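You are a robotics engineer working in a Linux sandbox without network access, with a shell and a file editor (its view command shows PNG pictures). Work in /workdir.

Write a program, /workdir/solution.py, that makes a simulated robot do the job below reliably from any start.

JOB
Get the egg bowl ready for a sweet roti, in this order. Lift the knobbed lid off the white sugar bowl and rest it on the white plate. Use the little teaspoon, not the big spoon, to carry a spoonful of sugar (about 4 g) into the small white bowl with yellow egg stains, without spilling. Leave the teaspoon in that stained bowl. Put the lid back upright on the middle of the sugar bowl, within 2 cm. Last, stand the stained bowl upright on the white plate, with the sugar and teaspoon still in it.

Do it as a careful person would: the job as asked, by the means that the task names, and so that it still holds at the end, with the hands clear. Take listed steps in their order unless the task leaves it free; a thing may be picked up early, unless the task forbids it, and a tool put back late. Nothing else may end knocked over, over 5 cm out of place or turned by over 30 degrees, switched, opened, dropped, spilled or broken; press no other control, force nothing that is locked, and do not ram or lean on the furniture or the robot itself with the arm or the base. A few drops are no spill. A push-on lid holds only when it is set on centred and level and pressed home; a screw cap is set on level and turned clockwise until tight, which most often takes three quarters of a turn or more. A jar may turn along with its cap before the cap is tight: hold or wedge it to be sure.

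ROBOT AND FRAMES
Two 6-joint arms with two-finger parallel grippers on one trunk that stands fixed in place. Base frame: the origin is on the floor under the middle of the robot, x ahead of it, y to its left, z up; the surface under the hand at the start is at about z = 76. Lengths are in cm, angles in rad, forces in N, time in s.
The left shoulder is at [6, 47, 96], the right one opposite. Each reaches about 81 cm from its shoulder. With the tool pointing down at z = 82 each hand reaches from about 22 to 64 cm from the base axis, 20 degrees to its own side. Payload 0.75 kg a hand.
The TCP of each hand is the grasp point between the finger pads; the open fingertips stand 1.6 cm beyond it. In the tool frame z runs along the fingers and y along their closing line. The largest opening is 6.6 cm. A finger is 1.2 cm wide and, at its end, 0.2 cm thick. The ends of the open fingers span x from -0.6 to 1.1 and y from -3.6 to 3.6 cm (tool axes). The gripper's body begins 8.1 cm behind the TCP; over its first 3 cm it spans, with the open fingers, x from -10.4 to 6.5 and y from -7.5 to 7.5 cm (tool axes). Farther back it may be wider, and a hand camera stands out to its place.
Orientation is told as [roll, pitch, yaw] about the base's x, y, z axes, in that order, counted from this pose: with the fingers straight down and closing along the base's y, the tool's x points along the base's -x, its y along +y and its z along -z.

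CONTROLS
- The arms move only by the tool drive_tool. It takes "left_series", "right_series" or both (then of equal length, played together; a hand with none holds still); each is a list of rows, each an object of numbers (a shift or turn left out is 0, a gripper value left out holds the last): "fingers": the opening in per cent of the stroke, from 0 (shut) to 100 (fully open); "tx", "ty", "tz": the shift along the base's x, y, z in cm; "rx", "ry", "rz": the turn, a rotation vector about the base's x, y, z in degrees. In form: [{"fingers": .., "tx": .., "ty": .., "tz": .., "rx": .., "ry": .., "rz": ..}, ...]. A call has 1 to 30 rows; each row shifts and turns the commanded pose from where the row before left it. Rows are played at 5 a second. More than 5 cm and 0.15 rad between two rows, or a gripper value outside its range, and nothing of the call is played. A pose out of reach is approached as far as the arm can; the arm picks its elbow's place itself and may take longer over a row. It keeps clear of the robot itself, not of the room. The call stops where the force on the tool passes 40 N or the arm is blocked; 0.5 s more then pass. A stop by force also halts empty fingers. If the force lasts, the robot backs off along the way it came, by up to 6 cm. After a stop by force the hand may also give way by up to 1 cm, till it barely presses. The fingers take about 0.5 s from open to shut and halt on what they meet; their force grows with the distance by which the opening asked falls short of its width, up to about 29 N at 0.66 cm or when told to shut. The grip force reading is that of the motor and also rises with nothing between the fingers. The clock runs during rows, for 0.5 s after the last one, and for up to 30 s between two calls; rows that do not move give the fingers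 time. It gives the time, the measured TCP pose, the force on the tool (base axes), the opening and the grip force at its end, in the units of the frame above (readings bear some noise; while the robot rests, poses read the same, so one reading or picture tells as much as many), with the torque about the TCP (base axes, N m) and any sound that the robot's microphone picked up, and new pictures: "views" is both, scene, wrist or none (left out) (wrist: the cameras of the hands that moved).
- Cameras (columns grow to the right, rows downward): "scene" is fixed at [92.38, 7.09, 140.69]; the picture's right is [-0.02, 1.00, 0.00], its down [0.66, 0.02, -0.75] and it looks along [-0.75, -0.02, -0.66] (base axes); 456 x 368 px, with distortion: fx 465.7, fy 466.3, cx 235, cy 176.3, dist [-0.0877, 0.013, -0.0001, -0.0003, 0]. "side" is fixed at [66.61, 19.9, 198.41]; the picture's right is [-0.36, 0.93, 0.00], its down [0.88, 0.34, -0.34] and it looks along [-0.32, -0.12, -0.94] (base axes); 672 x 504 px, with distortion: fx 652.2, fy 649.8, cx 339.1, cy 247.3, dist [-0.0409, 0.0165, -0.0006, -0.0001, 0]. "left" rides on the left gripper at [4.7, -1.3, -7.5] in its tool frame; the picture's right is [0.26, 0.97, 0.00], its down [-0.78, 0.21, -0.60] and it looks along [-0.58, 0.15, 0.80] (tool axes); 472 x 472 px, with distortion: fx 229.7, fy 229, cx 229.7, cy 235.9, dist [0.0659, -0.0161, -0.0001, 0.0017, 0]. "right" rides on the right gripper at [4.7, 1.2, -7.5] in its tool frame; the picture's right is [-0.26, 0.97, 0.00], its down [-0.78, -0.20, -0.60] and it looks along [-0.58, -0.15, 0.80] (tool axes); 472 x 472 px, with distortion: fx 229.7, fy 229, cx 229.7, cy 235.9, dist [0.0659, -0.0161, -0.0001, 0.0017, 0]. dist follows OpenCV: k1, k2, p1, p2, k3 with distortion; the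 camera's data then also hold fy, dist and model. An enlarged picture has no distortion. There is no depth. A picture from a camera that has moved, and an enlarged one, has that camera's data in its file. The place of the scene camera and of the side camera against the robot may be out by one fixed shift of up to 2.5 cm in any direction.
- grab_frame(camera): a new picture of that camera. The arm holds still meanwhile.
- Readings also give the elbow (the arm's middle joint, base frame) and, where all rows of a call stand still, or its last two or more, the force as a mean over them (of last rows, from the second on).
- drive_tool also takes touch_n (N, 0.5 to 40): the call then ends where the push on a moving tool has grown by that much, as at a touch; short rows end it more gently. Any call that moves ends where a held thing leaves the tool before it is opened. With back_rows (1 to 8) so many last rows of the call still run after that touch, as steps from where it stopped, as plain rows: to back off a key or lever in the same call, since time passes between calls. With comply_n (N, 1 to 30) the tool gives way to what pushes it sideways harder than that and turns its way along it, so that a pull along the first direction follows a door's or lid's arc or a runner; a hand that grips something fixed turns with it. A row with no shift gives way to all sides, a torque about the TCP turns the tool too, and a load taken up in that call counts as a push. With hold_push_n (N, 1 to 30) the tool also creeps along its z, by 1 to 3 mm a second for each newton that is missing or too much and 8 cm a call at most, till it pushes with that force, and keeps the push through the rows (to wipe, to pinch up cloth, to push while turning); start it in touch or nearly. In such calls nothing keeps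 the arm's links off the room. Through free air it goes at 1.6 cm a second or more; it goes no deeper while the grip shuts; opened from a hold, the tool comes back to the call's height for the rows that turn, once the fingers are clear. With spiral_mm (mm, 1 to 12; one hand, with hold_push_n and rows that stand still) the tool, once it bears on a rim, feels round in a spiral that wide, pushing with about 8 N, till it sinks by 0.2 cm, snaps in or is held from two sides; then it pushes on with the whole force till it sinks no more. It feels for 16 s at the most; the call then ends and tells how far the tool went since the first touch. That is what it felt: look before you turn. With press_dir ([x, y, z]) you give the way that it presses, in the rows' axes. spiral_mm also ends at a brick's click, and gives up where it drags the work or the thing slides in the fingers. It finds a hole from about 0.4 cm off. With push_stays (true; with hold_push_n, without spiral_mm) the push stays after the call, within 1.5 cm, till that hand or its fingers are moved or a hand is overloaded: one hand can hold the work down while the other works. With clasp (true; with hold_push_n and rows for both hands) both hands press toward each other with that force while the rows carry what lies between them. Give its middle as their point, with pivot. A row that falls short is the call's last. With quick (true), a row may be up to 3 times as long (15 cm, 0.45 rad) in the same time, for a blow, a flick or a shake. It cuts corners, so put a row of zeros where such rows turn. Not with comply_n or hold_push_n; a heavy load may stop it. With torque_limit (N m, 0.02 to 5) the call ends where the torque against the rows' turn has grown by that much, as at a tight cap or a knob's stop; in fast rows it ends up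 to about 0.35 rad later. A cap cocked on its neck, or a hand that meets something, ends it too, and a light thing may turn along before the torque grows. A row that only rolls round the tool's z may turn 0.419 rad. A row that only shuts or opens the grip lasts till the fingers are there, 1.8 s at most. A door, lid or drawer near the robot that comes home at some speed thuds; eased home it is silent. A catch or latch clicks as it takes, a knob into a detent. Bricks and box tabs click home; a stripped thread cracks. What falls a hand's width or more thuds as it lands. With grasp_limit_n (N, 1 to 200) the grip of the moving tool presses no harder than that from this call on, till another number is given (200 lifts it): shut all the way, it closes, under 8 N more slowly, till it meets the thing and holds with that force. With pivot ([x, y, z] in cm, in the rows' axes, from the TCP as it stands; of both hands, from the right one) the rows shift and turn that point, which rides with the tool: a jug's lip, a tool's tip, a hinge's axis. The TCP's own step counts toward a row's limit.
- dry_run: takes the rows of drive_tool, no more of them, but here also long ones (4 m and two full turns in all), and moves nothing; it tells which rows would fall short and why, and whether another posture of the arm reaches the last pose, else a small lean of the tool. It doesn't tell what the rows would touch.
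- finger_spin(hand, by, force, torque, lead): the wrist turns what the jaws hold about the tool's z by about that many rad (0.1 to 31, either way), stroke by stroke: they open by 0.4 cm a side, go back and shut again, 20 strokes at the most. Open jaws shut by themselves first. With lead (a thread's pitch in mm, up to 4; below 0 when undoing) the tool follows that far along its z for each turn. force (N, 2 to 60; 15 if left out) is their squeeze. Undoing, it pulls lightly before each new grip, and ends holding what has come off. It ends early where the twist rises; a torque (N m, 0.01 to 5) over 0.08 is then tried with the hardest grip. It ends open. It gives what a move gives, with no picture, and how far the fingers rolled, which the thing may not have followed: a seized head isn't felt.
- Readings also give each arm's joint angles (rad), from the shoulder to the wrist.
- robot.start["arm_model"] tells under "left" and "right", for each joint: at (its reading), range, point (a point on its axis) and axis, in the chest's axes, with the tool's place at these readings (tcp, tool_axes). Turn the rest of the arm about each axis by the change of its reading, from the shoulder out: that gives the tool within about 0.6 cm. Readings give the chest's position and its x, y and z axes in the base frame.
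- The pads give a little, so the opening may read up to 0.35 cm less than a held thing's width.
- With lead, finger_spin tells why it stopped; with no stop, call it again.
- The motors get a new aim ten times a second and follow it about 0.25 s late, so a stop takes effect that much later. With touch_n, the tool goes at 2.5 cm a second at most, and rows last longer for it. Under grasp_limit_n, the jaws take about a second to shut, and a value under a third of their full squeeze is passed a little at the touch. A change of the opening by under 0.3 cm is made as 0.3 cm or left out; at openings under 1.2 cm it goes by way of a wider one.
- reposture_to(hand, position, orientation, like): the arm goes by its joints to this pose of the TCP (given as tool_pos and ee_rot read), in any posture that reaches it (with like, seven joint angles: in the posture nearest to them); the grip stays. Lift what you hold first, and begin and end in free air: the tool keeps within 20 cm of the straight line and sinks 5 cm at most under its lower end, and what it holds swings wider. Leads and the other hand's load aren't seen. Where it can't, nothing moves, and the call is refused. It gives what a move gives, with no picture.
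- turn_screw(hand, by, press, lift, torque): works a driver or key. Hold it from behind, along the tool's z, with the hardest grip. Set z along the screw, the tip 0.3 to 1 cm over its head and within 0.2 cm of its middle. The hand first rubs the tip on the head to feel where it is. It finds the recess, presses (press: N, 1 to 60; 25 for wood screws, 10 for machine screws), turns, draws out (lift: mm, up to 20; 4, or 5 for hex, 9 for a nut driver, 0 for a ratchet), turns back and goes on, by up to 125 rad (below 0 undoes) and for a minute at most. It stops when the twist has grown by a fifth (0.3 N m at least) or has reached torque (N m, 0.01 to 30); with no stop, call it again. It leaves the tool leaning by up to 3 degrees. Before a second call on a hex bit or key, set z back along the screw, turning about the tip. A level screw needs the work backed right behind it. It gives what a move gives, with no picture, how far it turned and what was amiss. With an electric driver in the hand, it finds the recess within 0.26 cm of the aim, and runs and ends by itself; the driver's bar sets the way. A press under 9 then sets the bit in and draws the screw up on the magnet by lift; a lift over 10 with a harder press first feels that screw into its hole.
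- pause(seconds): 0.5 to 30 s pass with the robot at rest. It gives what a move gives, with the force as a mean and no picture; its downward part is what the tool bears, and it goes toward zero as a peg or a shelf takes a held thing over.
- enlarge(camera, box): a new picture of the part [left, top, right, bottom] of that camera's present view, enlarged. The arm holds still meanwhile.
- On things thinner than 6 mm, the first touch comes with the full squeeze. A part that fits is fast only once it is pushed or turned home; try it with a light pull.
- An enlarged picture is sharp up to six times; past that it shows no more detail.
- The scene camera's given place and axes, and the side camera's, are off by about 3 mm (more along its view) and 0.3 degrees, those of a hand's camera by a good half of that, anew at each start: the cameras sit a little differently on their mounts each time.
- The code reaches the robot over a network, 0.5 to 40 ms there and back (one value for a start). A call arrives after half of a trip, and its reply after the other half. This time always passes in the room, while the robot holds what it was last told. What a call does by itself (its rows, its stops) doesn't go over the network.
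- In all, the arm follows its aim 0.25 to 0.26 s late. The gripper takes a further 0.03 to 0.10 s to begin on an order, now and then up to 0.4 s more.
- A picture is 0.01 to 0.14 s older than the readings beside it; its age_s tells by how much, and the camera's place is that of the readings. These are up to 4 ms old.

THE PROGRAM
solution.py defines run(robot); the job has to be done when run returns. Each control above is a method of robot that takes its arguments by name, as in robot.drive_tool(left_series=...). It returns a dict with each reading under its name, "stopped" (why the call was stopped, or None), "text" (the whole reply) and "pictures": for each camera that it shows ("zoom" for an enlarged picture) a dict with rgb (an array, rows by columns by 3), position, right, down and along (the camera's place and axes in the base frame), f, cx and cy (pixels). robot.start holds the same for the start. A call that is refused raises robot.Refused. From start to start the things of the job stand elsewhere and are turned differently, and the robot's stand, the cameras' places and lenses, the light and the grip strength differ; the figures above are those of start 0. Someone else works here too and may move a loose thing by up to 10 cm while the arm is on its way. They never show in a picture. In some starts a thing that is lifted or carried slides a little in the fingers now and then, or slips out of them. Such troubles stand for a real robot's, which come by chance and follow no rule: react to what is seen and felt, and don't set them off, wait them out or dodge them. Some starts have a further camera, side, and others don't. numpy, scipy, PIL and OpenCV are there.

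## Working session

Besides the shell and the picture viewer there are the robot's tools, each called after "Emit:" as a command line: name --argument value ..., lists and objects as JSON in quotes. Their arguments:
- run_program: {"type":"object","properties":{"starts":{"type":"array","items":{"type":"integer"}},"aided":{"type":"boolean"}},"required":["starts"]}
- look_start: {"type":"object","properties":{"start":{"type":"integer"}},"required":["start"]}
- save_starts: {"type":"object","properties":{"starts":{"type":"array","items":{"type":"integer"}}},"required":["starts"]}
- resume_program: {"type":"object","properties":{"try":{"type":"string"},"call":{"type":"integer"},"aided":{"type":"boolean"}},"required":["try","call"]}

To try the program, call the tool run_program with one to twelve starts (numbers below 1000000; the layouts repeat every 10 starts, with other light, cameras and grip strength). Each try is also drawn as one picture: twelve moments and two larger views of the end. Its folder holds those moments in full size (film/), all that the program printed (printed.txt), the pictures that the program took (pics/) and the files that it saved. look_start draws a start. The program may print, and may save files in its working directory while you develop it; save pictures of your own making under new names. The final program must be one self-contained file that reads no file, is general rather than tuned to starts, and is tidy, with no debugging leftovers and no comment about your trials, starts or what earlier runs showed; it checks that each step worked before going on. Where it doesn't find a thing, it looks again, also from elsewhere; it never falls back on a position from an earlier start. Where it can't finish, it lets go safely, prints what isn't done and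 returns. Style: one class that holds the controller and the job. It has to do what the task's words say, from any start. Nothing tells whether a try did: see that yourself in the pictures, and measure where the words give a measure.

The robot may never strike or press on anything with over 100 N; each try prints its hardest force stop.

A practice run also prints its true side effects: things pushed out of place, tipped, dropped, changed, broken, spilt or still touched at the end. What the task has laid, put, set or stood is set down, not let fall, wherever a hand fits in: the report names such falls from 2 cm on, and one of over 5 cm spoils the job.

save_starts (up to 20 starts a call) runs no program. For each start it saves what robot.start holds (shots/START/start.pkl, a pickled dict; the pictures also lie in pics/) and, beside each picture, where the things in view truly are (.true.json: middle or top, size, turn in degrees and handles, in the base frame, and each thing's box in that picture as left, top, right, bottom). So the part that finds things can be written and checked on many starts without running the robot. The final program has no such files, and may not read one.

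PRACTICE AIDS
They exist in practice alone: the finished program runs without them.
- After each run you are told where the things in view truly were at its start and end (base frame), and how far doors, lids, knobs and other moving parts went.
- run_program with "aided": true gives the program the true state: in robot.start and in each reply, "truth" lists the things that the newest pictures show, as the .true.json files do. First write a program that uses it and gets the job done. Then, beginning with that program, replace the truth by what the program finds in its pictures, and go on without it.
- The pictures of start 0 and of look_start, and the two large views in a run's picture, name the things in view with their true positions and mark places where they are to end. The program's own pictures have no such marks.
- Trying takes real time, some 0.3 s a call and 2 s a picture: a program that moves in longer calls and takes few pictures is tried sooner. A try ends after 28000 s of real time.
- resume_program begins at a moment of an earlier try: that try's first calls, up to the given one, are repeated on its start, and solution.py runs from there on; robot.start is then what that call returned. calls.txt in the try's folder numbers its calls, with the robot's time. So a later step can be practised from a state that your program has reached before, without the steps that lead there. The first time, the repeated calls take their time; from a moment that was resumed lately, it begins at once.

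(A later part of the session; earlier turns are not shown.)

Emit:
run_program --starts '[78,74,77,79,66,65]' --aided true

```text
start 78: the program ran to its end; ended at 269 s after 198 calls; force stops 0; side effects: none; picture: runs/066_start78/film.png
truly, at the start (base frame, cm): sugar bowl lid middle [43.0, -15.0, 83.6], turned 90.0 degrees; used plate middle [40.7, 16.3, 77.0], turned -5.0 degrees; teaspoon middle [32.2, -8.3, 76.7], turned -60.0 degrees; sugar bowl middle [43.0, -15.0, 79.2], turned 90.0 degrees; small white bowl middle [49.0, -1.9, 79.1], turned 90.0 degrees; eggshell chip middle [52.0, 6.6, 76.2], turned 90.0 degrees; big-blistered roti middle [62.3, -33.2, 80.4]; steel spoon middle [55.4, -8.8, 76.7], turned 27.0 degrees; square steel pan middle [66.0, 7.4, 81.0], turned 56.0 degrees; dough ball middle [39.5, 49.1, 78.1]; dark-freckled roti middle [61.7, -49.7, 80.3]
truly, at the end (base frame, cm): sugar bowl lid middle [43.0, -15.0, 83.6], turned 81.0 degrees; used plate middle [40.7, 16.3, 77.0], turned -5.0 degrees; teaspoon middle [43.5, 13.9, 81.5], turned 134.0 degrees; sugar bowl middle [43.0, -15.0, 79.2], turned 90.0 degrees; small white bowl middle [40.8, 16.3, 79.7], turned 98.0 degrees; dough ball middle [39.5, 49.1, 78.1]; dough ball middle [39.2, 57.6, 78.1]; dough ball middle [47.9, 49.5, 78.1]; dough tray middle [43.5, 58.0, 76.9], turned 92.0 degrees; gas knob middle [29.3, -49.3, 66.0], turned to 0.0 degrees (shut 0.0, open 150.0); dough ball middle [47.6, 58.0, 78.1]; dough ball middle [39.0, 66.2, 78.1]; dough ball middle [47.4, 66.6, 78.1]; big-blistered roti middle [62.3, -33.2, 80.4]; dark-freckled roti middle [61.7, -49.7, 80.3]
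truly, parts that move: gas knob turns from 0 (shut) to 150 (open) degrees: 0 at the start, 0 to 0 on the way, 0 at the end

start 74: the program ran to its end; ended at 317 s after 195 calls; force stops 0; side effects: none; picture: runs/066_start74/film.png
truly, at the start (base frame, cm): sugar bowl lid middle [43.0, -20.0, 83.6], turned 90.0 degrees; used plate middle [35.1, 12.2, 77.0], turned -92.0 degrees; teaspoon middle [34.7, -15.9, 76.7], turned -94.0 degrees; sugar bowl middle [43.0, -20.0, 79.2], turned 90.0 degrees; small white bowl middle [49.0, -6.9, 79.1], turned 90.0 degrees; eggshell chip middle [52.0, 1.6, 76.2], turned 90.0 degrees; square steel pan middle [66.0, 2.4, 81.0], turned 56.0 degrees; steel spoon middle [55.4, -13.8, 76.7], turned 27.0 degrees; big-blistered roti middle [62.3, -38.2, 80.4]; dough ball middle [39.5, 44.1, 78.1]; dough ball middle [47.9, 44.5, 78.1]
truly, at the end (base frame, cm): sugar bowl lid middle [35.3, 12.4, 78.4], turned 117.0 degrees; used plate middle [35.1, 12.2, 77.0], turned -92.0 degrees; teaspoon middle [36.6, -14.6, 76.8], turned 30.0 degrees; sugar bowl middle [43.0, -20.0, 79.2], turned 90.0 degrees; small white bowl middle [46.5, -0.4, 79.1], turned 90.0 degrees; dough ball middle [39.5, 44.1, 78.1]; dough ball middle [39.2, 52.6, 78.1]; dough ball middle [47.9, 44.5, 78.1]; dough tray middle [43.5, 53.0, 76.9], turned 92.0 degrees; dough ball middle [39.0, 61.2, 78.1]; dough ball middle [47.6, 53.0, 78.1]; gas knob middle [29.3, -54.3, 66.0], turned to 0.0 degrees (shut 0.0, open 150.0); dough ball middle [47.4, 61.6, 78.1]; big-blistered roti middle [62.3, -38.2, 80.4]
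truly, parts that move: gas knob turns from 0 (shut) to 150 (open) degrees: 0 at the start, 0 to 0 on the way, 0 at the end

start 77: the program ran to its end; ended at 405 s after 297 calls; force stops 0; side effects: none; picture: runs/066_start77/film.png
truly, at the start (base frame, cm): sugar bowl lid middle [43.0, -15.0, 83.6], turned 90.0 degrees; used plate middle [40.0, 20.4, 77.0], turned -175.0 degrees; teaspoon middle [33.2, -2.1, 76.7], turned 125.0 degrees; sugar bowl middle [43.0, -15.0, 79.2], turned 90.0 degrees; small white bowl middle [49.0, -1.9, 79.1], turned 90.0 degrees; eggshell chip middle [52.0, 6.6, 76.2], turned 90.0 degrees; steel spoon middle [55.4, -8.8, 76.7], turned 27.0 degrees; square steel pan middle [66.0, 7.4, 81.0], turned 56.0 degrees; dough ball middle [39.5, 49.1, 78.1]; big-blistered roti middle [62.3, -33.2, 80.4]
truly, at the end (base frame, cm): sugar bowl lid middle [43.0, -15.0, 83.6], turned 80.0 degrees; used plate middle [40.0, 20.4, 77.0], turned -175.0 degrees; teaspoon middle [42.6, 17.5, 81.5], turned 132.0 degrees; sugar bowl middle [43.0, -15.0, 79.2], turned 90.0 degrees; small white bowl middle [40.2, 20.1, 79.7], turned 103.0 degrees; dough ball middle [39.5, 49.1, 78.1]; dough ball middle [39.2, 57.6, 78.1]; dough ball middle [47.9, 49.5, 78.1]; dough tray middle [43.5, 58.0, 76.9], turned 92.0 degrees; gas knob middle [29.3, -49.3, 66.0], turned to 0.0 degrees (shut 0.0, open 150.0); dough ball middle [47.6, 58.0, 78.1]; dough ball middle [39.0, 66.2, 78.1]; big-blistered roti middle [62.3, -33.2, 80.4]; dough ball middle [47.4, 66.6, 78.1]; dark-freckled roti middle [61.7, -49.7, 80.3]
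truly, parts that move: gas knob turns from 0 (shut) to 150 (open) degrees: 0 at the start, 0 to 0 on the way, 0 at the end

start 79: the program ran to its end; ended at 370 s after 270 calls; force stops 0; side effects: none; picture: runs/066_start79/film.png
truly, at the start (base frame, cm): sugar bowl lid middle [43.0, -15.0, 83.6], turned 90.0 degrees; used plate middle [36.8, 21.5, 77.0], turned -95.0 degrees; teaspoon middle [33.6, -1.9, 76.7], turned 121.0 degrees; sugar bowl middle [43.0, -15.0, 79.2], turned 90.0 degrees; small white bowl middle [49.0, -1.9, 79.1], turned 90.0 degrees; eggshell chip middle [52.0, 6.6, 76.2], turned 90.0 degrees; big-blistered roti middle [62.3, -33.2, 80.4]; steel spoon middle [55.4, -8.8, 76.7], turned 27.0 degrees; square steel pan middle [66.0, 7.4, 81.0], turned 56.0 degrees; dough ball middle [39.5, 49.1, 78.1]
truly, at the end (base frame, cm): sugar bowl lid middle [43.1, -15.1, 83.6], turned 91.0 degrees; used plate middle [36.8, 21.5, 77.0], turned -95.0 degrees; teaspoon middle [39.2, 18.5, 81.5], turned 121.0 degrees; sugar bowl middle [43.0, -15.0, 79.2], turned 90.0 degrees; small white bowl middle [37.1, 21.3, 79.7], turned 101.0 degrees; dough ball middle [39.5, 49.1, 78.1]; dough ball middle [39.2, 57.6, 78.1]; dough ball middle [47.9, 49.5, 78.1]; dough tray middle [43.5, 58.0, 76.9], turned 92.0 degrees; gas knob middle [29.3, -49.3, 66.0], turned to 0.0 degrees (shut 0.0, open 150.0); dough ball middle [47.6, 58.0, 78.1]; dough ball middle [39.0, 66.2, 78.1]; big-blistered roti middle [62.3, -33.2, 80.4]; dough ball middle [47.4, 66.6, 78.1]; dark-freckled roti middle [61.7, -49.7, 80.3]
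truly, parts that move: gas knob turns from 0 (shut) to 150 (open) degrees: 0 at the start, 0 to 0 on the way, 0 at the end

start 66: the program ran to its end; ended at 416 s after 286 calls; force stops 0; side effects: none; picture: runs/066_start66/film.png
truly, at the start (base frame, cm): sugar bowl lid middle [43.0, -15.0, 83.6], turned 90.0 degrees; used plate middle [41.3, 22.6, 77.0], turned 150.0 degrees; teaspoon middle [32.3, -0.3, 76.7], turned 86.0 degrees; sugar bowl middle [43.0, -15.0, 79.2], turned 90.0 degrees; small white bowl middle [49.0, -1.9, 79.1], turned 90.0 degrees; eggshell chip middle [52.0, 6.6, 76.2], turned 90.0 degrees; steel spoon middle [55.4, -8.8, 76.7], turned 27.0 degrees; big-blistered roti middle [62.3, -33.2, 80.4]; square steel pan middle [66.0, 7.4, 81.0], turned 56.0 degrees; dough ball middle [39.5, 49.1, 78.1]
truly, at the end (base frame, cm): sugar bowl lid middle [43.5, -15.5, 83.6], turned 90.0 degrees; used plate middle [41.3, 22.6, 77.0], turned 150.0 degrees; teaspoon middle [43.8, 19.6, 81.5], turned 136.0 degrees; sugar bowl middle [43.5, -15.4, 79.2], turned 94.0 degrees; small white bowl middle [41.5, 22.3, 79.7], turned 105.0 degrees; dough ball middle [39.5, 49.1, 78.1]; dough ball middle [39.2, 57.6, 78.1]; dough ball middle [47.9, 49.5, 78.1]; dough tray middle [43.5, 58.0, 76.9], turned 92.0 degrees; gas knob middle [29.3, -49.3, 66.0], turned to 0.0 degrees (shut 0.0, open 150.0); dough ball middle [47.6, 58.0, 78.1]; dough ball middle [39.0, 66.2, 78.1]; big-blistered roti middle [62.3, -33.2, 80.4]; dough ball middle [47.4, 66.6, 78.1]; dark-freckled roti middle [61.7, -49.7, 80.3]
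truly, parts that move: gas knob turns from 0 (shut) to 150 (open) degrees: 0 at the start, 0 to 0 on the way, 0 at the end

start 65: the program ran to its end; ended at 461 s after 326 calls; force stops 0; side effects: none; picture: runs/066_start65/film.png
truly, at the start (base frame, cm): sugar bowl lid middle [43.0, -10.0, 83.6], turned 90.0 degrees; used plate middle [39.5, 32.4, 77.0], turned -36.0 degrees; teaspoon middle [33.3, 8.3, 76.7], turned 85.0 degrees; sugar bowl middle [43.0, -10.0, 79.2], turned 90.0 degrees; small white bowl middle [49.0, 3.1, 79.1], turned 90.0 degrees; steel spoon middle [55.4, -3.8, 76.7], turned 27.0 degrees; eggshell chip middle [52.0, 11.6, 76.2], turned 90.0 degrees; square steel pan middle [66.0, 12.4, 81.0], turned 56.0 degrees; big-blistered roti middle [62.3, -28.2, 80.4]; dough ball middle [39.5, 54.2, 78.1]; dough ball middle [47.9, 54.5, 78.1]
truly, at the end (base frame, cm): sugar bowl lid middle [43.1, -10.2, 83.6], turned 89.0 degrees; used plate middle [39.5, 32.4, 77.0], turned -36.0 degrees; teaspoon middle [41.7, 30.0, 81.4], turned 132.0 degrees; sugar bowl middle [43.0, -10.2, 79.2], turned 92.0 degrees; small white bowl middle [39.7, 32.5, 79.7], turned 114.0 degrees; dough ball middle [39.5, 54.2, 78.1]; gas knob middle [29.3, -44.2, 66.0], turned to 0.0 degrees (shut 0.0, open 150.0); dough ball middle [47.9, 54.5, 78.1]; dough ball middle [39.2, 62.6, 78.1]; dough tray middle [43.5, 63.0, 76.9], turned 92.0 degrees; dough ball middle [47.6, 63.0, 78.1]; dough ball middle [38.9, 71.2, 78.1]; dark-freckled roti middle [61.8, -44.7, 80.3]; big-blistered roti middle [62.3, -28.2, 80.4]
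truly, parts that move: gas knob turns from 0 (shut) to 150 (open) degrees: 0 at the start, 0 to 0 on the way, 0 at the end
```

```bash
cd /workdir; grep -E "FORCED|SETBACK|PRINT|> pick|FIND" runs/066_start74/log.txt | cut -c1-260 | head -80; cat runs/066_start74/printed.txt | tail -20
```

```text
  10.3 FIND 2 scene bowl True 0.99/1.0 0.99/1.0 0.35/1.0 0.33/1.0 [49.0,-7.3,76.0] None
  10.3 FIND 4 scene plate True 0.95/1.0 0.30/1.0 0.95/1.0 0.29/1.0 [35.2,11.8,76.0] None
  10.3 FIND 6 scene pot True 0.92/1.0 0.40/1.0 0.37/1.0 0.42/1.0 [43.0,-20.5,76.0] None
  10.3 FIND 8 scene spoon False 0.66/1.0 0.65/1.0 0.37/1.0 0.42/1.0  
  10.3 FIND 10 side spoon False 0.74/1.0 0.73/1.0 0.33/1.0 0.16/1.0  
  10.3 FIND 12 scene spoon True 0.65/1.0 0.37/1.0 0.40/1.0 0.65/1.0 [34.8,-16.1,76.0] None
  10.3  > pick right lid [0.8] 0.0
  59.3    > pick right spoon [-0.6,0.3,0.0,0.0] 0
 112.3   > pick right spoon [-2.8,0.84]
 140.5   FORCED DROP spoonS foot [38.5,-10.6,88.3]
 142.9   SETBACK scoop forced drop
 142.9 PRINT Setback: forced drop.
 152.0  FIND 43 scene spoon False 0.42/0.9 0.37/1.0 0.40/1.0 0.40/1.0 0.36/0.9  
 152.0  FIND 45 side spoon True 0.48/1.0 0.47/1.0 0.38/1.0 0.30/1.0 0.23/0.7 0.54/1.0 [46.0,-16.1,82.1] pot
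 186.6  FIND 54 right spoon True 0.51/1.0 0.59/1.0 0.65/0.8 0.64/0.8 0.35/1.0 0.46/1.0 [48.1,-16.8,82.1] pot
 186.6   > pick right spoon [-2.8,0.73]
 212.9    SETBACK pick the fingers missed the teaspoon
 212.9 PRINT Setback: the fingers missed the teaspoon.
 224.9 FIND 72 scene bowl True 0.97/1.0 0.30/1.0 0.32/1.0 0.22/1.0 0.51/0.3 0.50/0.3 [46.1,-0.6,76.0] None
 224.9  FIND 74 scene spoon True 0.43/1.0 0.48/0.9 0.37/1.0 0.60/1.0 0.34/1.0 [36.1,-14.2,76.0] None
 224.9   > pick right spoon [-2.8,0.73]
 239.8    SETBACK pick the teaspoon is not where it was
 239.8 PRINT Setback: the teaspoon is not where it was.
 256.0    > pick right spoon [-0.6,0.55,0.0,0.0] 0
 264.9     SETBACK pick the teaspoon is not where it was
 264.9 PRINT Setback: the teaspoon is not where it was.
 278.3    > pick right spoon [-2.8,0.55,0.0,0.0] 0
 287.5     SETBACK pick the teaspoon is not where it was
 287.5 PRINT Setback: the teaspoon is not where it was.
 301.4    > pick right spoon [-2.8,0.55,0.0,0.0] 0
 310.9     SETBACK pick the teaspoon is not where it was
 310.9 PRINT Setback: the teaspoon is not where it was.
 310.9 PRINT Stopped because the teaspoon is not where it was. Not done: carry a spoonful of sugar into the egg bowl and leave the teaspoon there; put the lid back on the sugar bowl; stand the egg bowl on the plate; make sure that everything is in its place.
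```

```bash
cd /workdir; sed -n 1,420p core.py
```

```text
"""Sugar for a sweet roti: lid to the plate, a spoonful into the egg bowl, lid back, bowl to the plate.

Lengths are in cm, angles in rad, poses are 4 x 4 matrices in the base frame.
"""
from contextlib import contextmanager, suppress
from functools import partial
from itertools import chain, islice, product
from types import SimpleNamespace

import cv2
import numpy as np
from scipy.spatial import cKDTree
from scipy.spatial.transform import Rotation

TABLE = 76.0
HANDS = ("left", "right")
JOINTS = [0, 1, 3, 4, 5, 6]
MIRROR = {"right": np.ones(6), "left": np.array([-1.0, 1, 1, -1, 1, -1])}
DOWN = np.diag([-1.0, 1, -1, 1])

# Cross-sections (radius, height) of the round things; the lid's is drawn as it sits on the pot.
PROFILES = {
    "pot": [(0, 0), (2.5, 0), (2.7, .21), (3.42, .93), (4.22, 2.15), (4.5, 3.13), (4.33, 4.44), (3.8, 5.7),
            (3.76, 6), (3.9, 6.3), (3.9, 6.58), (3.52, 6.58), (3.49, 6.1), (3.42, 5.6), (4, 4.4), (4.2, 3.2),
            (3.9, 2), (3, 1), (2, .6), (0, .6)],
    "lid": [(0, 6.3), (2.9, 6.3), (3, 5.8), (3.2, 5.8), (3.2, 6.5), (3.81, 6.54), (3.91, 6.72), (3.77, 6.79),
            (2.5, 7.35), (1, 7.7), (.56, 7.86), (.51, 8.16), (.83, 8.45), (1, 8.77), (.82, 9.34), (.31, 9.4),
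            (0, 9.4)],
    "bowl": [(0, 0), (2.62, 0), (2.8, .31), (3.71, 1.2), (4.82, 2.66), (5.61, 4.48), (6.09, 5.93), (5.99, 6.1),
             (5.8, 6.1), (5.62, 5.76), (5.14, 4.42), (4.4, 2.7), (3.3, 1.4), (2.3, .9), (0, .9)],
    "plate": [(0, 0), (4.6, 0), (4.8, .2), (6, 1.1), (8.2, 1.7), (8.5, 1.99), (8.4, 2), (8, 1.97), (5.98, 1.54),
              (5.37, 1.18), (4.67, .66), (4, .6), (0, .6)],
}
RADIUS = {name: max(profile)[0] for name, profile in PROFILES.items()}
# The teaspoon as it lies on the table, from the handle's end to the tip: (along, half width, height).
SPOON = np.array([(-7, 0, .22), (-6.92, .25, .2), (-6.7, .41, .15), (-6.2, .47, .1), (-5, .45, .13),
                  (-4, .41, .24), (-3, .37, .42), (-2, .33, .63), (-.5, .27, .95), (1, .2, 1.2), (1.8, .19, 1.27),
                  (2.35, .3, 1.1), (2.6, .7, .98), (3.1, 1.12, .9), (3.8, 1.38, .86), (4.5, 1.42, .86),
                  (5.3, 1.3, .9), (6, 1.05, .96), (6.6, .62, 1.03), (6.88, .25, 1.08), (6.95, 0, 1.1)])

SPOON_SPINE = np.array([(u, 0, np.interp(u, SPOON[:, 0], SPOON[:, 2])) for u in np.linspace(-6.6, 2, 12)])
SPOON_HOLLOW = np.array([(u, side * v, .8) for u, v in ((3.3, .6), (4.4, .9), (5.5, .7), (6.4, .2))
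                         for side in (-1, 0, 1)])
SPOON_SIDES = [SPOON[[2, 5, 6, 8, 9, 13, 15, 17]] * [1, side, .7] + [0, side, 0] for side in (-1, 1)]
SPOON_BEYOND = np.array([(-9, 0, .2), (-8, 0, .2), (8, 0, 1), (9, 0, 1)])
# How the spoon leans in a vessel: (its tip beyond the vessel's axis, the tip's height, pitch in degrees).
LEANS = {"bowl": (1.4, 1.3, 38), "pot": (2.2, 2.5, 39)}
SPOON_TIP = np.array([7, 0, 1.1])
BIG_SPOON = np.diag([1.21, 1.31, 1, 1])
LABELS = {"pot": "sugar bowl", "lid": "lid", "bowl": "egg bowl", "plate": "plate", "spoon": "teaspoon"}
# The height of each thing's underside in its own frame, and of the seat that a support offers it.
FOOT = {"pot": 0, "lid": 5.8, "bowl": 0, "plate": 0, "spoon": 0}
SEAT = {"pot": 5.8, "plate": .6, None: 0}
OPENING = {"lid": 4.0, "bowl": 3.0, "spoon": 2.0}
SQUEEZE = {"lid": 200, "bowl": 13, "spoon": 200}
HOVER = {"lid": 2.5, "bowl": 2.5, "spoon": 1.2}
RISES = (1.5, 2.5, 4, 6, 8, 11)
# Ways to take the spoon for turning it, the surest first: (how far along it, the fingers' lean to the side).
TURNING_GRASPS = ((-.6, 0), (-2.8, 0), (-.6, .2), (-.6, -.2), (-.6, .4), (-.6, -.4), (-5, 0))
WIDTHS = {"lid": (.7, 2.4), "bowl": (.05, 1.2), "spoon": (.2, 1.1)}
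# The share of its outline that has to lie on edges for a thing to count as seen in place, and as found anew.
SURE = {"pot": .45, "lid": .45, "bowl": .5, "plate": .5, "spoon": .4}
FOUND = {"pot": .52, "lid": .62, "bowl": .6, "plate": .62, "spoon": .45}
WORK_MIDDLE = np.array([42, 3, TABLE])
WORK_TILES = [np.array([x, y, TABLE]) for x in (35, 54) for y in (0, -20, 20)]
WORK_GRID = np.array(list(product(range(28, 58, 3), range(-28, 38, 3), [TABLE + 3])))

# The spoon's way through the sugar: (its tip beyond the pot's axis, the tip's height, pitch in degrees).
SCOOP_ARRIVAL = (1.5, 9.5, 5)
SCOOP_HOVER = (1.5, 8.5, 35)
SCOOP_STEEP = np.array([(1.6, 6, 45), (.4, 3.6, 55.5), (.8, 1.35, 56), (2.3, 1.2, 49)])
SCOOP_FLAT = np.array([(1.9, 6, 36), (2, 3.6, 42), (2.3, 2.1, 44), (2.9, 1.6, 44)])
SCOOP_OUT = [(3.1, 1.72, 43), (3.37, 2.76, 35), (3.22, 3.87, 27), (2.7, 5, 21), (2.3, 6.3, 10), (2.3, 7.5, 0),
             (2.3, 9, -3)]

# Boxes in the tool frame: x from and to, half width (for the fingers, beyond the opening), z from and to.
BODY_BOXES = ((-3, 3.2, 7.5, -11.1, -8.1), (3, 6.5, 2.6, -11.1, -6.8), (-11, -3, 3, -16, -8.1), (-3.5, 4, 4, -22, -11))
FINGER_BOXES = ((-3.2, 3.4, 3.2, -8.1, -4), (-2.4, 2.8, 2.4, -4, -2.5), (-1.7, 2.1, 1.8, -2.5, -1),
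                (-1.1, 1.5, 1.2, -1, .4), (-.6, 1.1, .7, .4, 1.6))
# The same for the upper arm and the forearm, each in the frame at its far end.
LINK_BOXES = ((-9, 5, 5, -30, 4), (-4, 4, 4, -30, 4))
DECK_EDGE = np.array([(18.5, y, z) for y in range(-58, 59, 2) for z in (78, 81, 84.5)])

# Six entries of the estimated state for each of these.
SLOTS = {name: slice(6 * i, 6 * i + 6) for i, name in enumerate(
    ("left", "right", "left play", "right play", "scene", "side", "pot", "lid", "bowl", "plate", "spoon"))}
JOINT_OFFSET = np.radians([.8, 1.3, 1.8, 3, 3, 3])
SLIDE = np.array([.15, .02, .15, .01, .05, .01])
LYING = np.array([.35, .15, 0, .05, 0, .025])
LEANING = np.array([.3, .2, .15, .08, .03, .04])
NUDGE = np.array([.04, .04, .012, 0, 0, 0])
JOINT_PLAY = np.radians([.1, .12, .2, .5, .4, .4])
FIXED_CAMERA = np.array([1.5, 1.5, 1.8, .005, .005, .005])

# A joint rests this far behind its command, whichever way it went, and sags by so much besides.
JOINT_LAG = np.array([3, 4.5, 8.5, 2.5, 5.5, 2.5]) / 1000
JOINT_SAG = np.array([0, -2, 7.5, 0, 2, 0]) / 1000
BIAS_LIMIT = np.array([4, 20, 16, 3, 16, 3]) / 1000


class Setback(Exception):
    """A step has not gone as it should; it may be tried again."""


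def shift(x=0.0, y=0.0, z=0.0):
    pose = np.eye(4)
    pose[:3, 3] = x, y, z
    return pose


def turn(x=0.0, y=0.0, z=0.0):
    pose = np.eye(4)
    pose[:3, :3] = cv2.Rodrigues(np.array([x, y, z], float))[0]
    return pose


def nudge(vector):
    return shift(*vector[:3]) @ turn(*vector[3:])


def inverse(pose):
    return np.linalg.inv(pose)


def apply(pose, points):
    return np.asarray(points, float) @ pose[:3, :3].T + pose[:3, 3]


def rotation_between(a, b):
    """The rotation vector, in base axes, that turns pose a into pose b."""
    return Rotation.from_matrix(b[:3, :3] @ a[:3, :3].T).as_rotvec()


def blend(a, b, part):
    pose = turn(*(part * rotation_between(a, b))) @ a
    pose[:3, 3] = a[:3, 3] + part * (b[:3, 3] - a[:3, 3])
    return pose


def wrap(angle):
    return (angle + np.pi) % (2 * np.pi) - np.pi


def bearing(vector):
    return float(np.arctan2(vector[1], vector[0]))


def unit(vectors):
    return vectors / (np.linalg.norm(vectors, axis=-1, keepdims=True) + 1e-12)


def tool_pose(point, heading, tilt, spin=0.0):
    """Fingers down, leaning by tilt so that they point toward heading, then spun about their own axis."""
    return shift(*point) @ turn(z=heading) @ turn(y=-tilt) @ turn(z=spin) @ DOWN


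def rounded(profile):
    points = np.array(profile, float)
    for _ in range(2):
        cut = np.stack([.75 * points[:-1] + .25 * points[1:], .25 * points[:-1] + .75 * points[1:]], 1)
        points = np.vstack([points[:1], cut.reshape(-1, 2), points[-1:]])
    return points


def round_shape(profile):
    points = rounded(profile)
    along = unit(np.gradient(points, axis=0))
    solid = np.zeros((300, 300), np.uint8)
    cv2.fillPoly(solid, [np.round((points * 25 + [0, 10]) * 16).astype(np.int32)], 1, shift=4)
    return SimpleNamespace(section=np.c_[points, along[:, 1], -along[:, 0]],
                           solid=cv2.erode(solid, np.ones((3, 3), np.uint8)) > 0)


def inside(shape, points):
    radius = np.minimum(np.hypot(points[..., 0], points[..., 1]) * 25 + .5, 299).astype(int)
    return shape.solid[np.clip(points[..., 2] * 25 + 10.5, 0, 299).astype(int), radius]


def round_outline(shape, eye):
    """Points and normals of a round thing where its surface turns away from the eye."""
    angles = np.linspace(0, 2 * np.pi, 73)
    section = shape.section
    facing = (section[:, 2:3] * (np.hypot(*eye[:2]) * np.cos(angles) - section[:, :1])
              + section[:, 3:] * (eye[2] - section[:, 1:2]))
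    i, j = np.nonzero(facing[:-1, :-1] * facing[1:, :-1] < 0)
    part = (facing[i, j] / (facing[i, j] - facing[i + 1, j]))[:, None]
    k, m = np.nonzero(facing[:, :-1] * facing[:, 1:] < 0)
    cut = np.vstack([section[i] * (1 - part) + section[i + 1] * part, section[k]])
    angle = bearing(eye) + np.r_[angles[j], angles[m] + angles[1] * facing[k, m] / (facing[k, m] - facing[k, m + 1])]
    out = np.c_[np.cos(angle), np.sin(angle)]
    points, normals = np.c_[out * cut[:, :1], cut[:, 1]], np.c_[out * cut[:, 2:3], cut[:, 3]]
    keep = np.unique(np.round(points / .3), axis=0, return_index=True)[1]
    return points[keep], normals[keep]


def spoon_outline(eye):
    """Points and normals of the spoon's edge, and of its bowl's underside where that turns away from the eye."""
    loop = np.vstack([SPOON, SPOON[-2::-1] * [1, -1, 1]])
    way = np.r_[0, np.cumsum(np.linalg.norm(np.diff(loop, axis=0), axis=1))]
    edge = np.stack([np.interp(np.arange(0, way[-1], .22), way, column) for column in loop.T], 1)
    along = np.roll(edge, -1, 0) - np.roll(edge, 1, 0)
    across = unit(np.cross(along, edge - eye))
    middle, size = np.array([4.62, 0, .92]), np.array([2.25, 1.38, .8])
    ray = unit((eye - middle) / size)
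    level = unit(np.cross(ray, [0, 0, 1]))
    angles = np.linspace(0, 2 * np.pi, 44, endpoint=False)[:, None]
    ring = np.cos(angles) * level + np.sin(angles) * np.cross(ray, level)
    ring = ring[ring[:, 2] < -.45]
    return np.vstack([edge, middle + ring * size]), np.vstack([across, unit(ring / size)])


def surface(profile):
    """Points all over a round thing, about a centimetre apart at most."""
    section = rounded(profile)
    way = np.r_[0, np.cumsum(np.linalg.norm(np.diff(section, axis=0), axis=1))]
    radius, height = (np.interp(np.arange(0, way[-1], .5), way, column) for column in section.T)
    angles = np.linspace(0, 2 * np.pi, 48, endpoint=False)[:, None]
    return np.stack(np.broadcast_arrays(radius * np.cos(angles), radius * np.sin(angles), height), -1).reshape(-1, 3)


def upright(pose):
    return shift(*pose[:3, 3]) @ turn(z=bearing(pose[:, 0]))


def corners(box):
    """The lowest and the highest corner of a box given as x from and to, half width, z from and to."""
    return np.array([(box[0], -box[2], box[3]), (box[1], box[2], box[4])], float)


def finger_boxes(opening):
    return [(x0, x1, opening / 2 + y, z0, z1) for x0, x1, y, z0, z1 in FINGER_BOXES]


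def spoon_pose(centre, heading, ahead, height, pitch, roll=0.0):
    """The spoon with its tip so far ahead of a vessel's axis and so high; pitch and roll in degrees."""
    return (shift(*centre) @ turn(z=heading) @ shift(ahead, 0, height) @ turn(y=np.radians(pitch))
            @ turn(x=np.radians(roll)) @ shift(*-SPOON_TIP))


def between(points, step):
    """Points along a chain of straight lines, about a step apart."""
    points = np.array(points, float)
    parts = [np.linspace(a, b, int(np.abs(b - a).max() / step) + 2)[1:] for a, b in zip(points, points[1:])]
    return np.vstack([points[:1], *parts])


def project(view, points):
    """Pixels of points given in the camera's frame."""
    flat = points[..., :2] / np.maximum(points[..., 2:], .3)
    square = np.minimum((flat * flat).sum(-1, keepdims=True), 2.6)
    k1, k2, p1, p2 = view.dist[:4]
    gain = 1 + square * (k1 + square * k2) + 2 * p1 * flat[..., 1:] + 2 * p2 * flat[..., :1]
    return (flat * gain + square * [p2, p1]) * view.focal + view.centre


def sample(image, pixels):
    """Values of an image at pixels of any shape; zero outside it."""
    flat = np.asarray(pixels, np.float32).reshape(-1, 2)
    grid = np.vstack([flat, np.zeros((1024 - len(flat) % 1024, 2), np.float32)]).reshape(-1, 1024, 2)
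    values = cv2.remap(image, grid, None, cv2.INTER_LINEAR)
    return values.reshape((-1,) + image.shape[2:])[:len(flat)].reshape(pixels.shape[:-1] + image.shape[2:])


def edge_field(image, blur):
    """Edge directions as doubled angles, of about unit length on a clean edge whatever its contrast."""
    smooth = cv2.GaussianBlur(image, (0, 0), blur)
    gx, gy = cv2.Sobel(smooth, -1, 1, 0) / 8, cv2.Sobel(smooth, -1, 0, 1) / 8
    xx, yy, xy = (gx * gx).mean(2), (gy * gy).mean(2), (gx * gy).mean(2)
    power = xx + yy
    scale = .7 * power + np.minimum(cv2.GaussianBlur(power, (0, 0), 2.5 * blur), 2 * power) + 1 / blur ** 2
    return np.dstack([(xx - yy) / scale, 2 * xy / scale])


def doubled(normals):
    return np.stack([normals[..., 0] ** 2 - normals[..., 1] ** 2, 2 * normals[..., 0] * normals[..., 1]], -1)


class SweetRoti:
    """The controller of both arms, the estimate of where things are, and the job."""

    def __init__(self, robot):
        self.robot = robot
        self.mishaps = Setback, robot.Refused, LookupError, ValueError
        self.now = robot.start
        self.arms = {hand: self.measure_arm(hand) for hand in HANDS}
        self.shapes = {name: round_shape(profile) for name, profile in PROFILES.items()}
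        self.surfaces = {name: surface(profile) for name, profile in PROFILES.items()}
        self.surfaces["spoon"] = spoon_outline(np.array([0, 60, 20]))[0]
        self.things = {}
        self.just_seen = set()
        self.doubted = set()
        self.size_votes = []
        self.table_points = []
        self.grips = {}
        self.sugar = "pot"
        self.sugar_seen = False
        self.bare_looks = 0
        self.pouring_place = None
        self.mean = np.zeros(6 * len(SLOTS))
        self.cov = np.eye(len(self.mean)) * 1e-8
        for hand in HANDS:
            self.forget(hand, JOINT_OFFSET)
            self.forget(hand + " play", JOINT_PLAY)
        for camera in ("scene", "side"):
            self.forget(camera, FIXED_CAMERA)
        self.fixed = [self.view(camera, picture) for camera, picture in robot.start["pictures"].items()
                      if camera in ("scene", "side")]

    # ------------------------------------------------------------------ kinematics

    def measure_arm(self, hand):
        model = self.now["arm_model"][hand]
        shoulder, elbow, wrist = np.array(model["point"])[[1, 3, 5]]
        upper = elbow - shoulder
        return SimpleNamespace(
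            shoulder=shoulder + self.now["chest position"], limits=np.array(model["range"])[JOINTS],
            upper=np.linalg.norm(upper), fore=np.linalg.norm(wrist - elbow),
            hand=np.linalg.norm(model["tcp"] - wrist),
            crook=np.arctan2(upper[:2] @ [model["axis"][1][1], -model["axis"][1][0]], upper[2]) - model["at"][1],
            command=None, bias=np.zeros(6), seen_at=None, sighted=False)

    def links(self, hand, joints):
        """The frames at the far ends of the upper arm, the forearm and the hand."""
        arm, q = self.arms[hand], joints * MIRROR[hand]
        elbow = shift(*arm.shoulder) @ turn(z=q[0]) @ turn(y=q[1] + arm.crook) @ shift(z=arm.upper)
        wrist = elbow @ turn(y=q[2] - arm.crook) @ shift(z=arm.fore)
        return elbow, wrist, wrist @ turn(z=q[3]) @ turn(y=q[4]) @ turn(z=q[5]) @ shift(z=arm.hand)

    def forward(self, hand, joints):
        return self.links(hand, joints)[2]

    def solve(self, hand, pose, near=None):
        """Joint angles for a pose, elbow up; None where the arm is too short.

        Near a straight wrist the fingers' direction gives a little, so that the forearm need not whirl.
        """
        arm, pointing = self.arms[hand], pose[:3, 2]
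        for _ in range(2):
            wrist = pose[:3, 3] - arm.hand * pointing - arm.shoulder
            span = np.linalg.norm(wrist)
            if not 12 < span < arm.upper + arm.fore:
                return None
            bend = np.arccos((span ** 2 - arm.upper ** 2 - arm.fore ** 2) / (2 * arm.upper * arm.fore))
            lean = (np.arctan2(np.hypot(*wrist[:2]), wrist[2])
                    - np.arctan2(arm.fore * np.sin(bend), arm.upper + arm.fore * np.cos(bend)))
            forearm = turn(z=bearing(wrist)) @ turn(y=lean + bend)
            a, b, c = (forearm.T @ pose)[:3, 2]
            roll = .5 * np.arctan2(2 * a * b, a * a - b * b + 6e-4)
            if near is not None and abs(roll - near[3] * MIRROR[hand][3]) > 2:
                roll -= np.pi * np.sign(roll - near[3] * MIRROR[hand][3])
            pitch = np.arctan2(a * np.cos(roll) + b * np.sin(roll), c)
            palm = forearm @ turn(z=roll) @ turn(y=pitch)
            pointing = palm[:3, 2]
        spin = bearing((palm.T @ pose)[:, 0])
        return np.array([bearing(wrist), lean - arm.crook, bend + arm.crook, roll, pitch, spin]) * MIRROR[hand]

    def offsets(self, hand, state=None):
        state = self.mean if state is None else state
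        return state[SLOTS[hand]] + state[SLOTS[hand + " play"]]

    def room(self, hand, joints):
        """How far true joint angles are from the joints' stops and from a stretched arm."""
        if joints is None:
            return -1.0
        arm, read = self.arms[hand], joints - self.offsets(hand)
        return min((read - arm.limits[:, 0]).min(), (arm.limits[:, 1] - read).min(),
                   min(joints[2], read[2]) - arm.crook - .25)

    def read_joints(self, hand, reading=None):
        return np.array((reading or self.now)[hand + "_joint angles"])[JOINTS]

    def read_pose(self, hand, reading=None):
        reading = reading or self.now
        roll, pitch, yaw = reading[hand + "_ee_rot"]
        return shift(*reading[hand + "_tool_pos"]) @ turn(z=yaw) @ turn(y=pitch) @ turn(x=roll) @ DOWN

    def joints(self, hand):
        return self.read_joints(hand) + self.offsets(hand)

    def tool(self, hand, reading=None, state=None):
        """Where the hand truly is."""
        return self.forward(hand, self.read_joints(hand, reading) + self.offsets(hand, state))

    def heading(self, hand, point):
        return bearing(point - self.arms[hand].shoulder)

    def outward(self, hand, point, tilt, spin=0.0):
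        """The pose at a point with the fingers leaning away from the shoulder."""
        return tool_pose(point, self.heading(hand, point), tilt, spin)

    def aim(self, hand, local, target, tilt, spin=0.0):
        """The outward pose that brings a point of the tool frame to a target."""
        point = np.array(target, float)
        for _ in range(6):
            point = point + target - apply(self.outward(hand, point, tilt, spin), local)
        return self.outward(hand, point, tilt, spin)

    def joint_path(self, hand, poses, near=None):
        """Joint angles for poses that follow each other closely; None if the arm cannot pass through them."""
        keys = []
        for pose in poses:
            near = self.solve(hand, pose, near)
            if self.room(hand, near) < 0 or (keys and np.abs(near - keys[-1]).max() > 1.5):
                return None
            keys.append(near)
        return keys

    # ------------------------------------------------------------------ motion

    def command_for(self, hand, joints, way):
        """The command under which the joints come to rest at these readings, having gone the given way."""
        arm, fore = self.arms[hand], joints[1] + joints[2]
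        load = np.sin([joints[1] + arm.crook, fore, fore + joints[4] * np.cos(joints[3])]) @ [.45, .4, .15]
        shoulder = load * np.eye(6)[1]
        command = joints - JOINT_SAG - .038 * shoulder - arm.bias + way * (JOINT_LAG + .023 * np.abs(shoulder))
        return np.clip(command, *(arm.limits + [.01, -.01]).T)

    def anchor(self, hand):
        """Give the arm an absolute command where it stands, so that relative rows can be counted from it."""
        arm = self.arms[hand]
```

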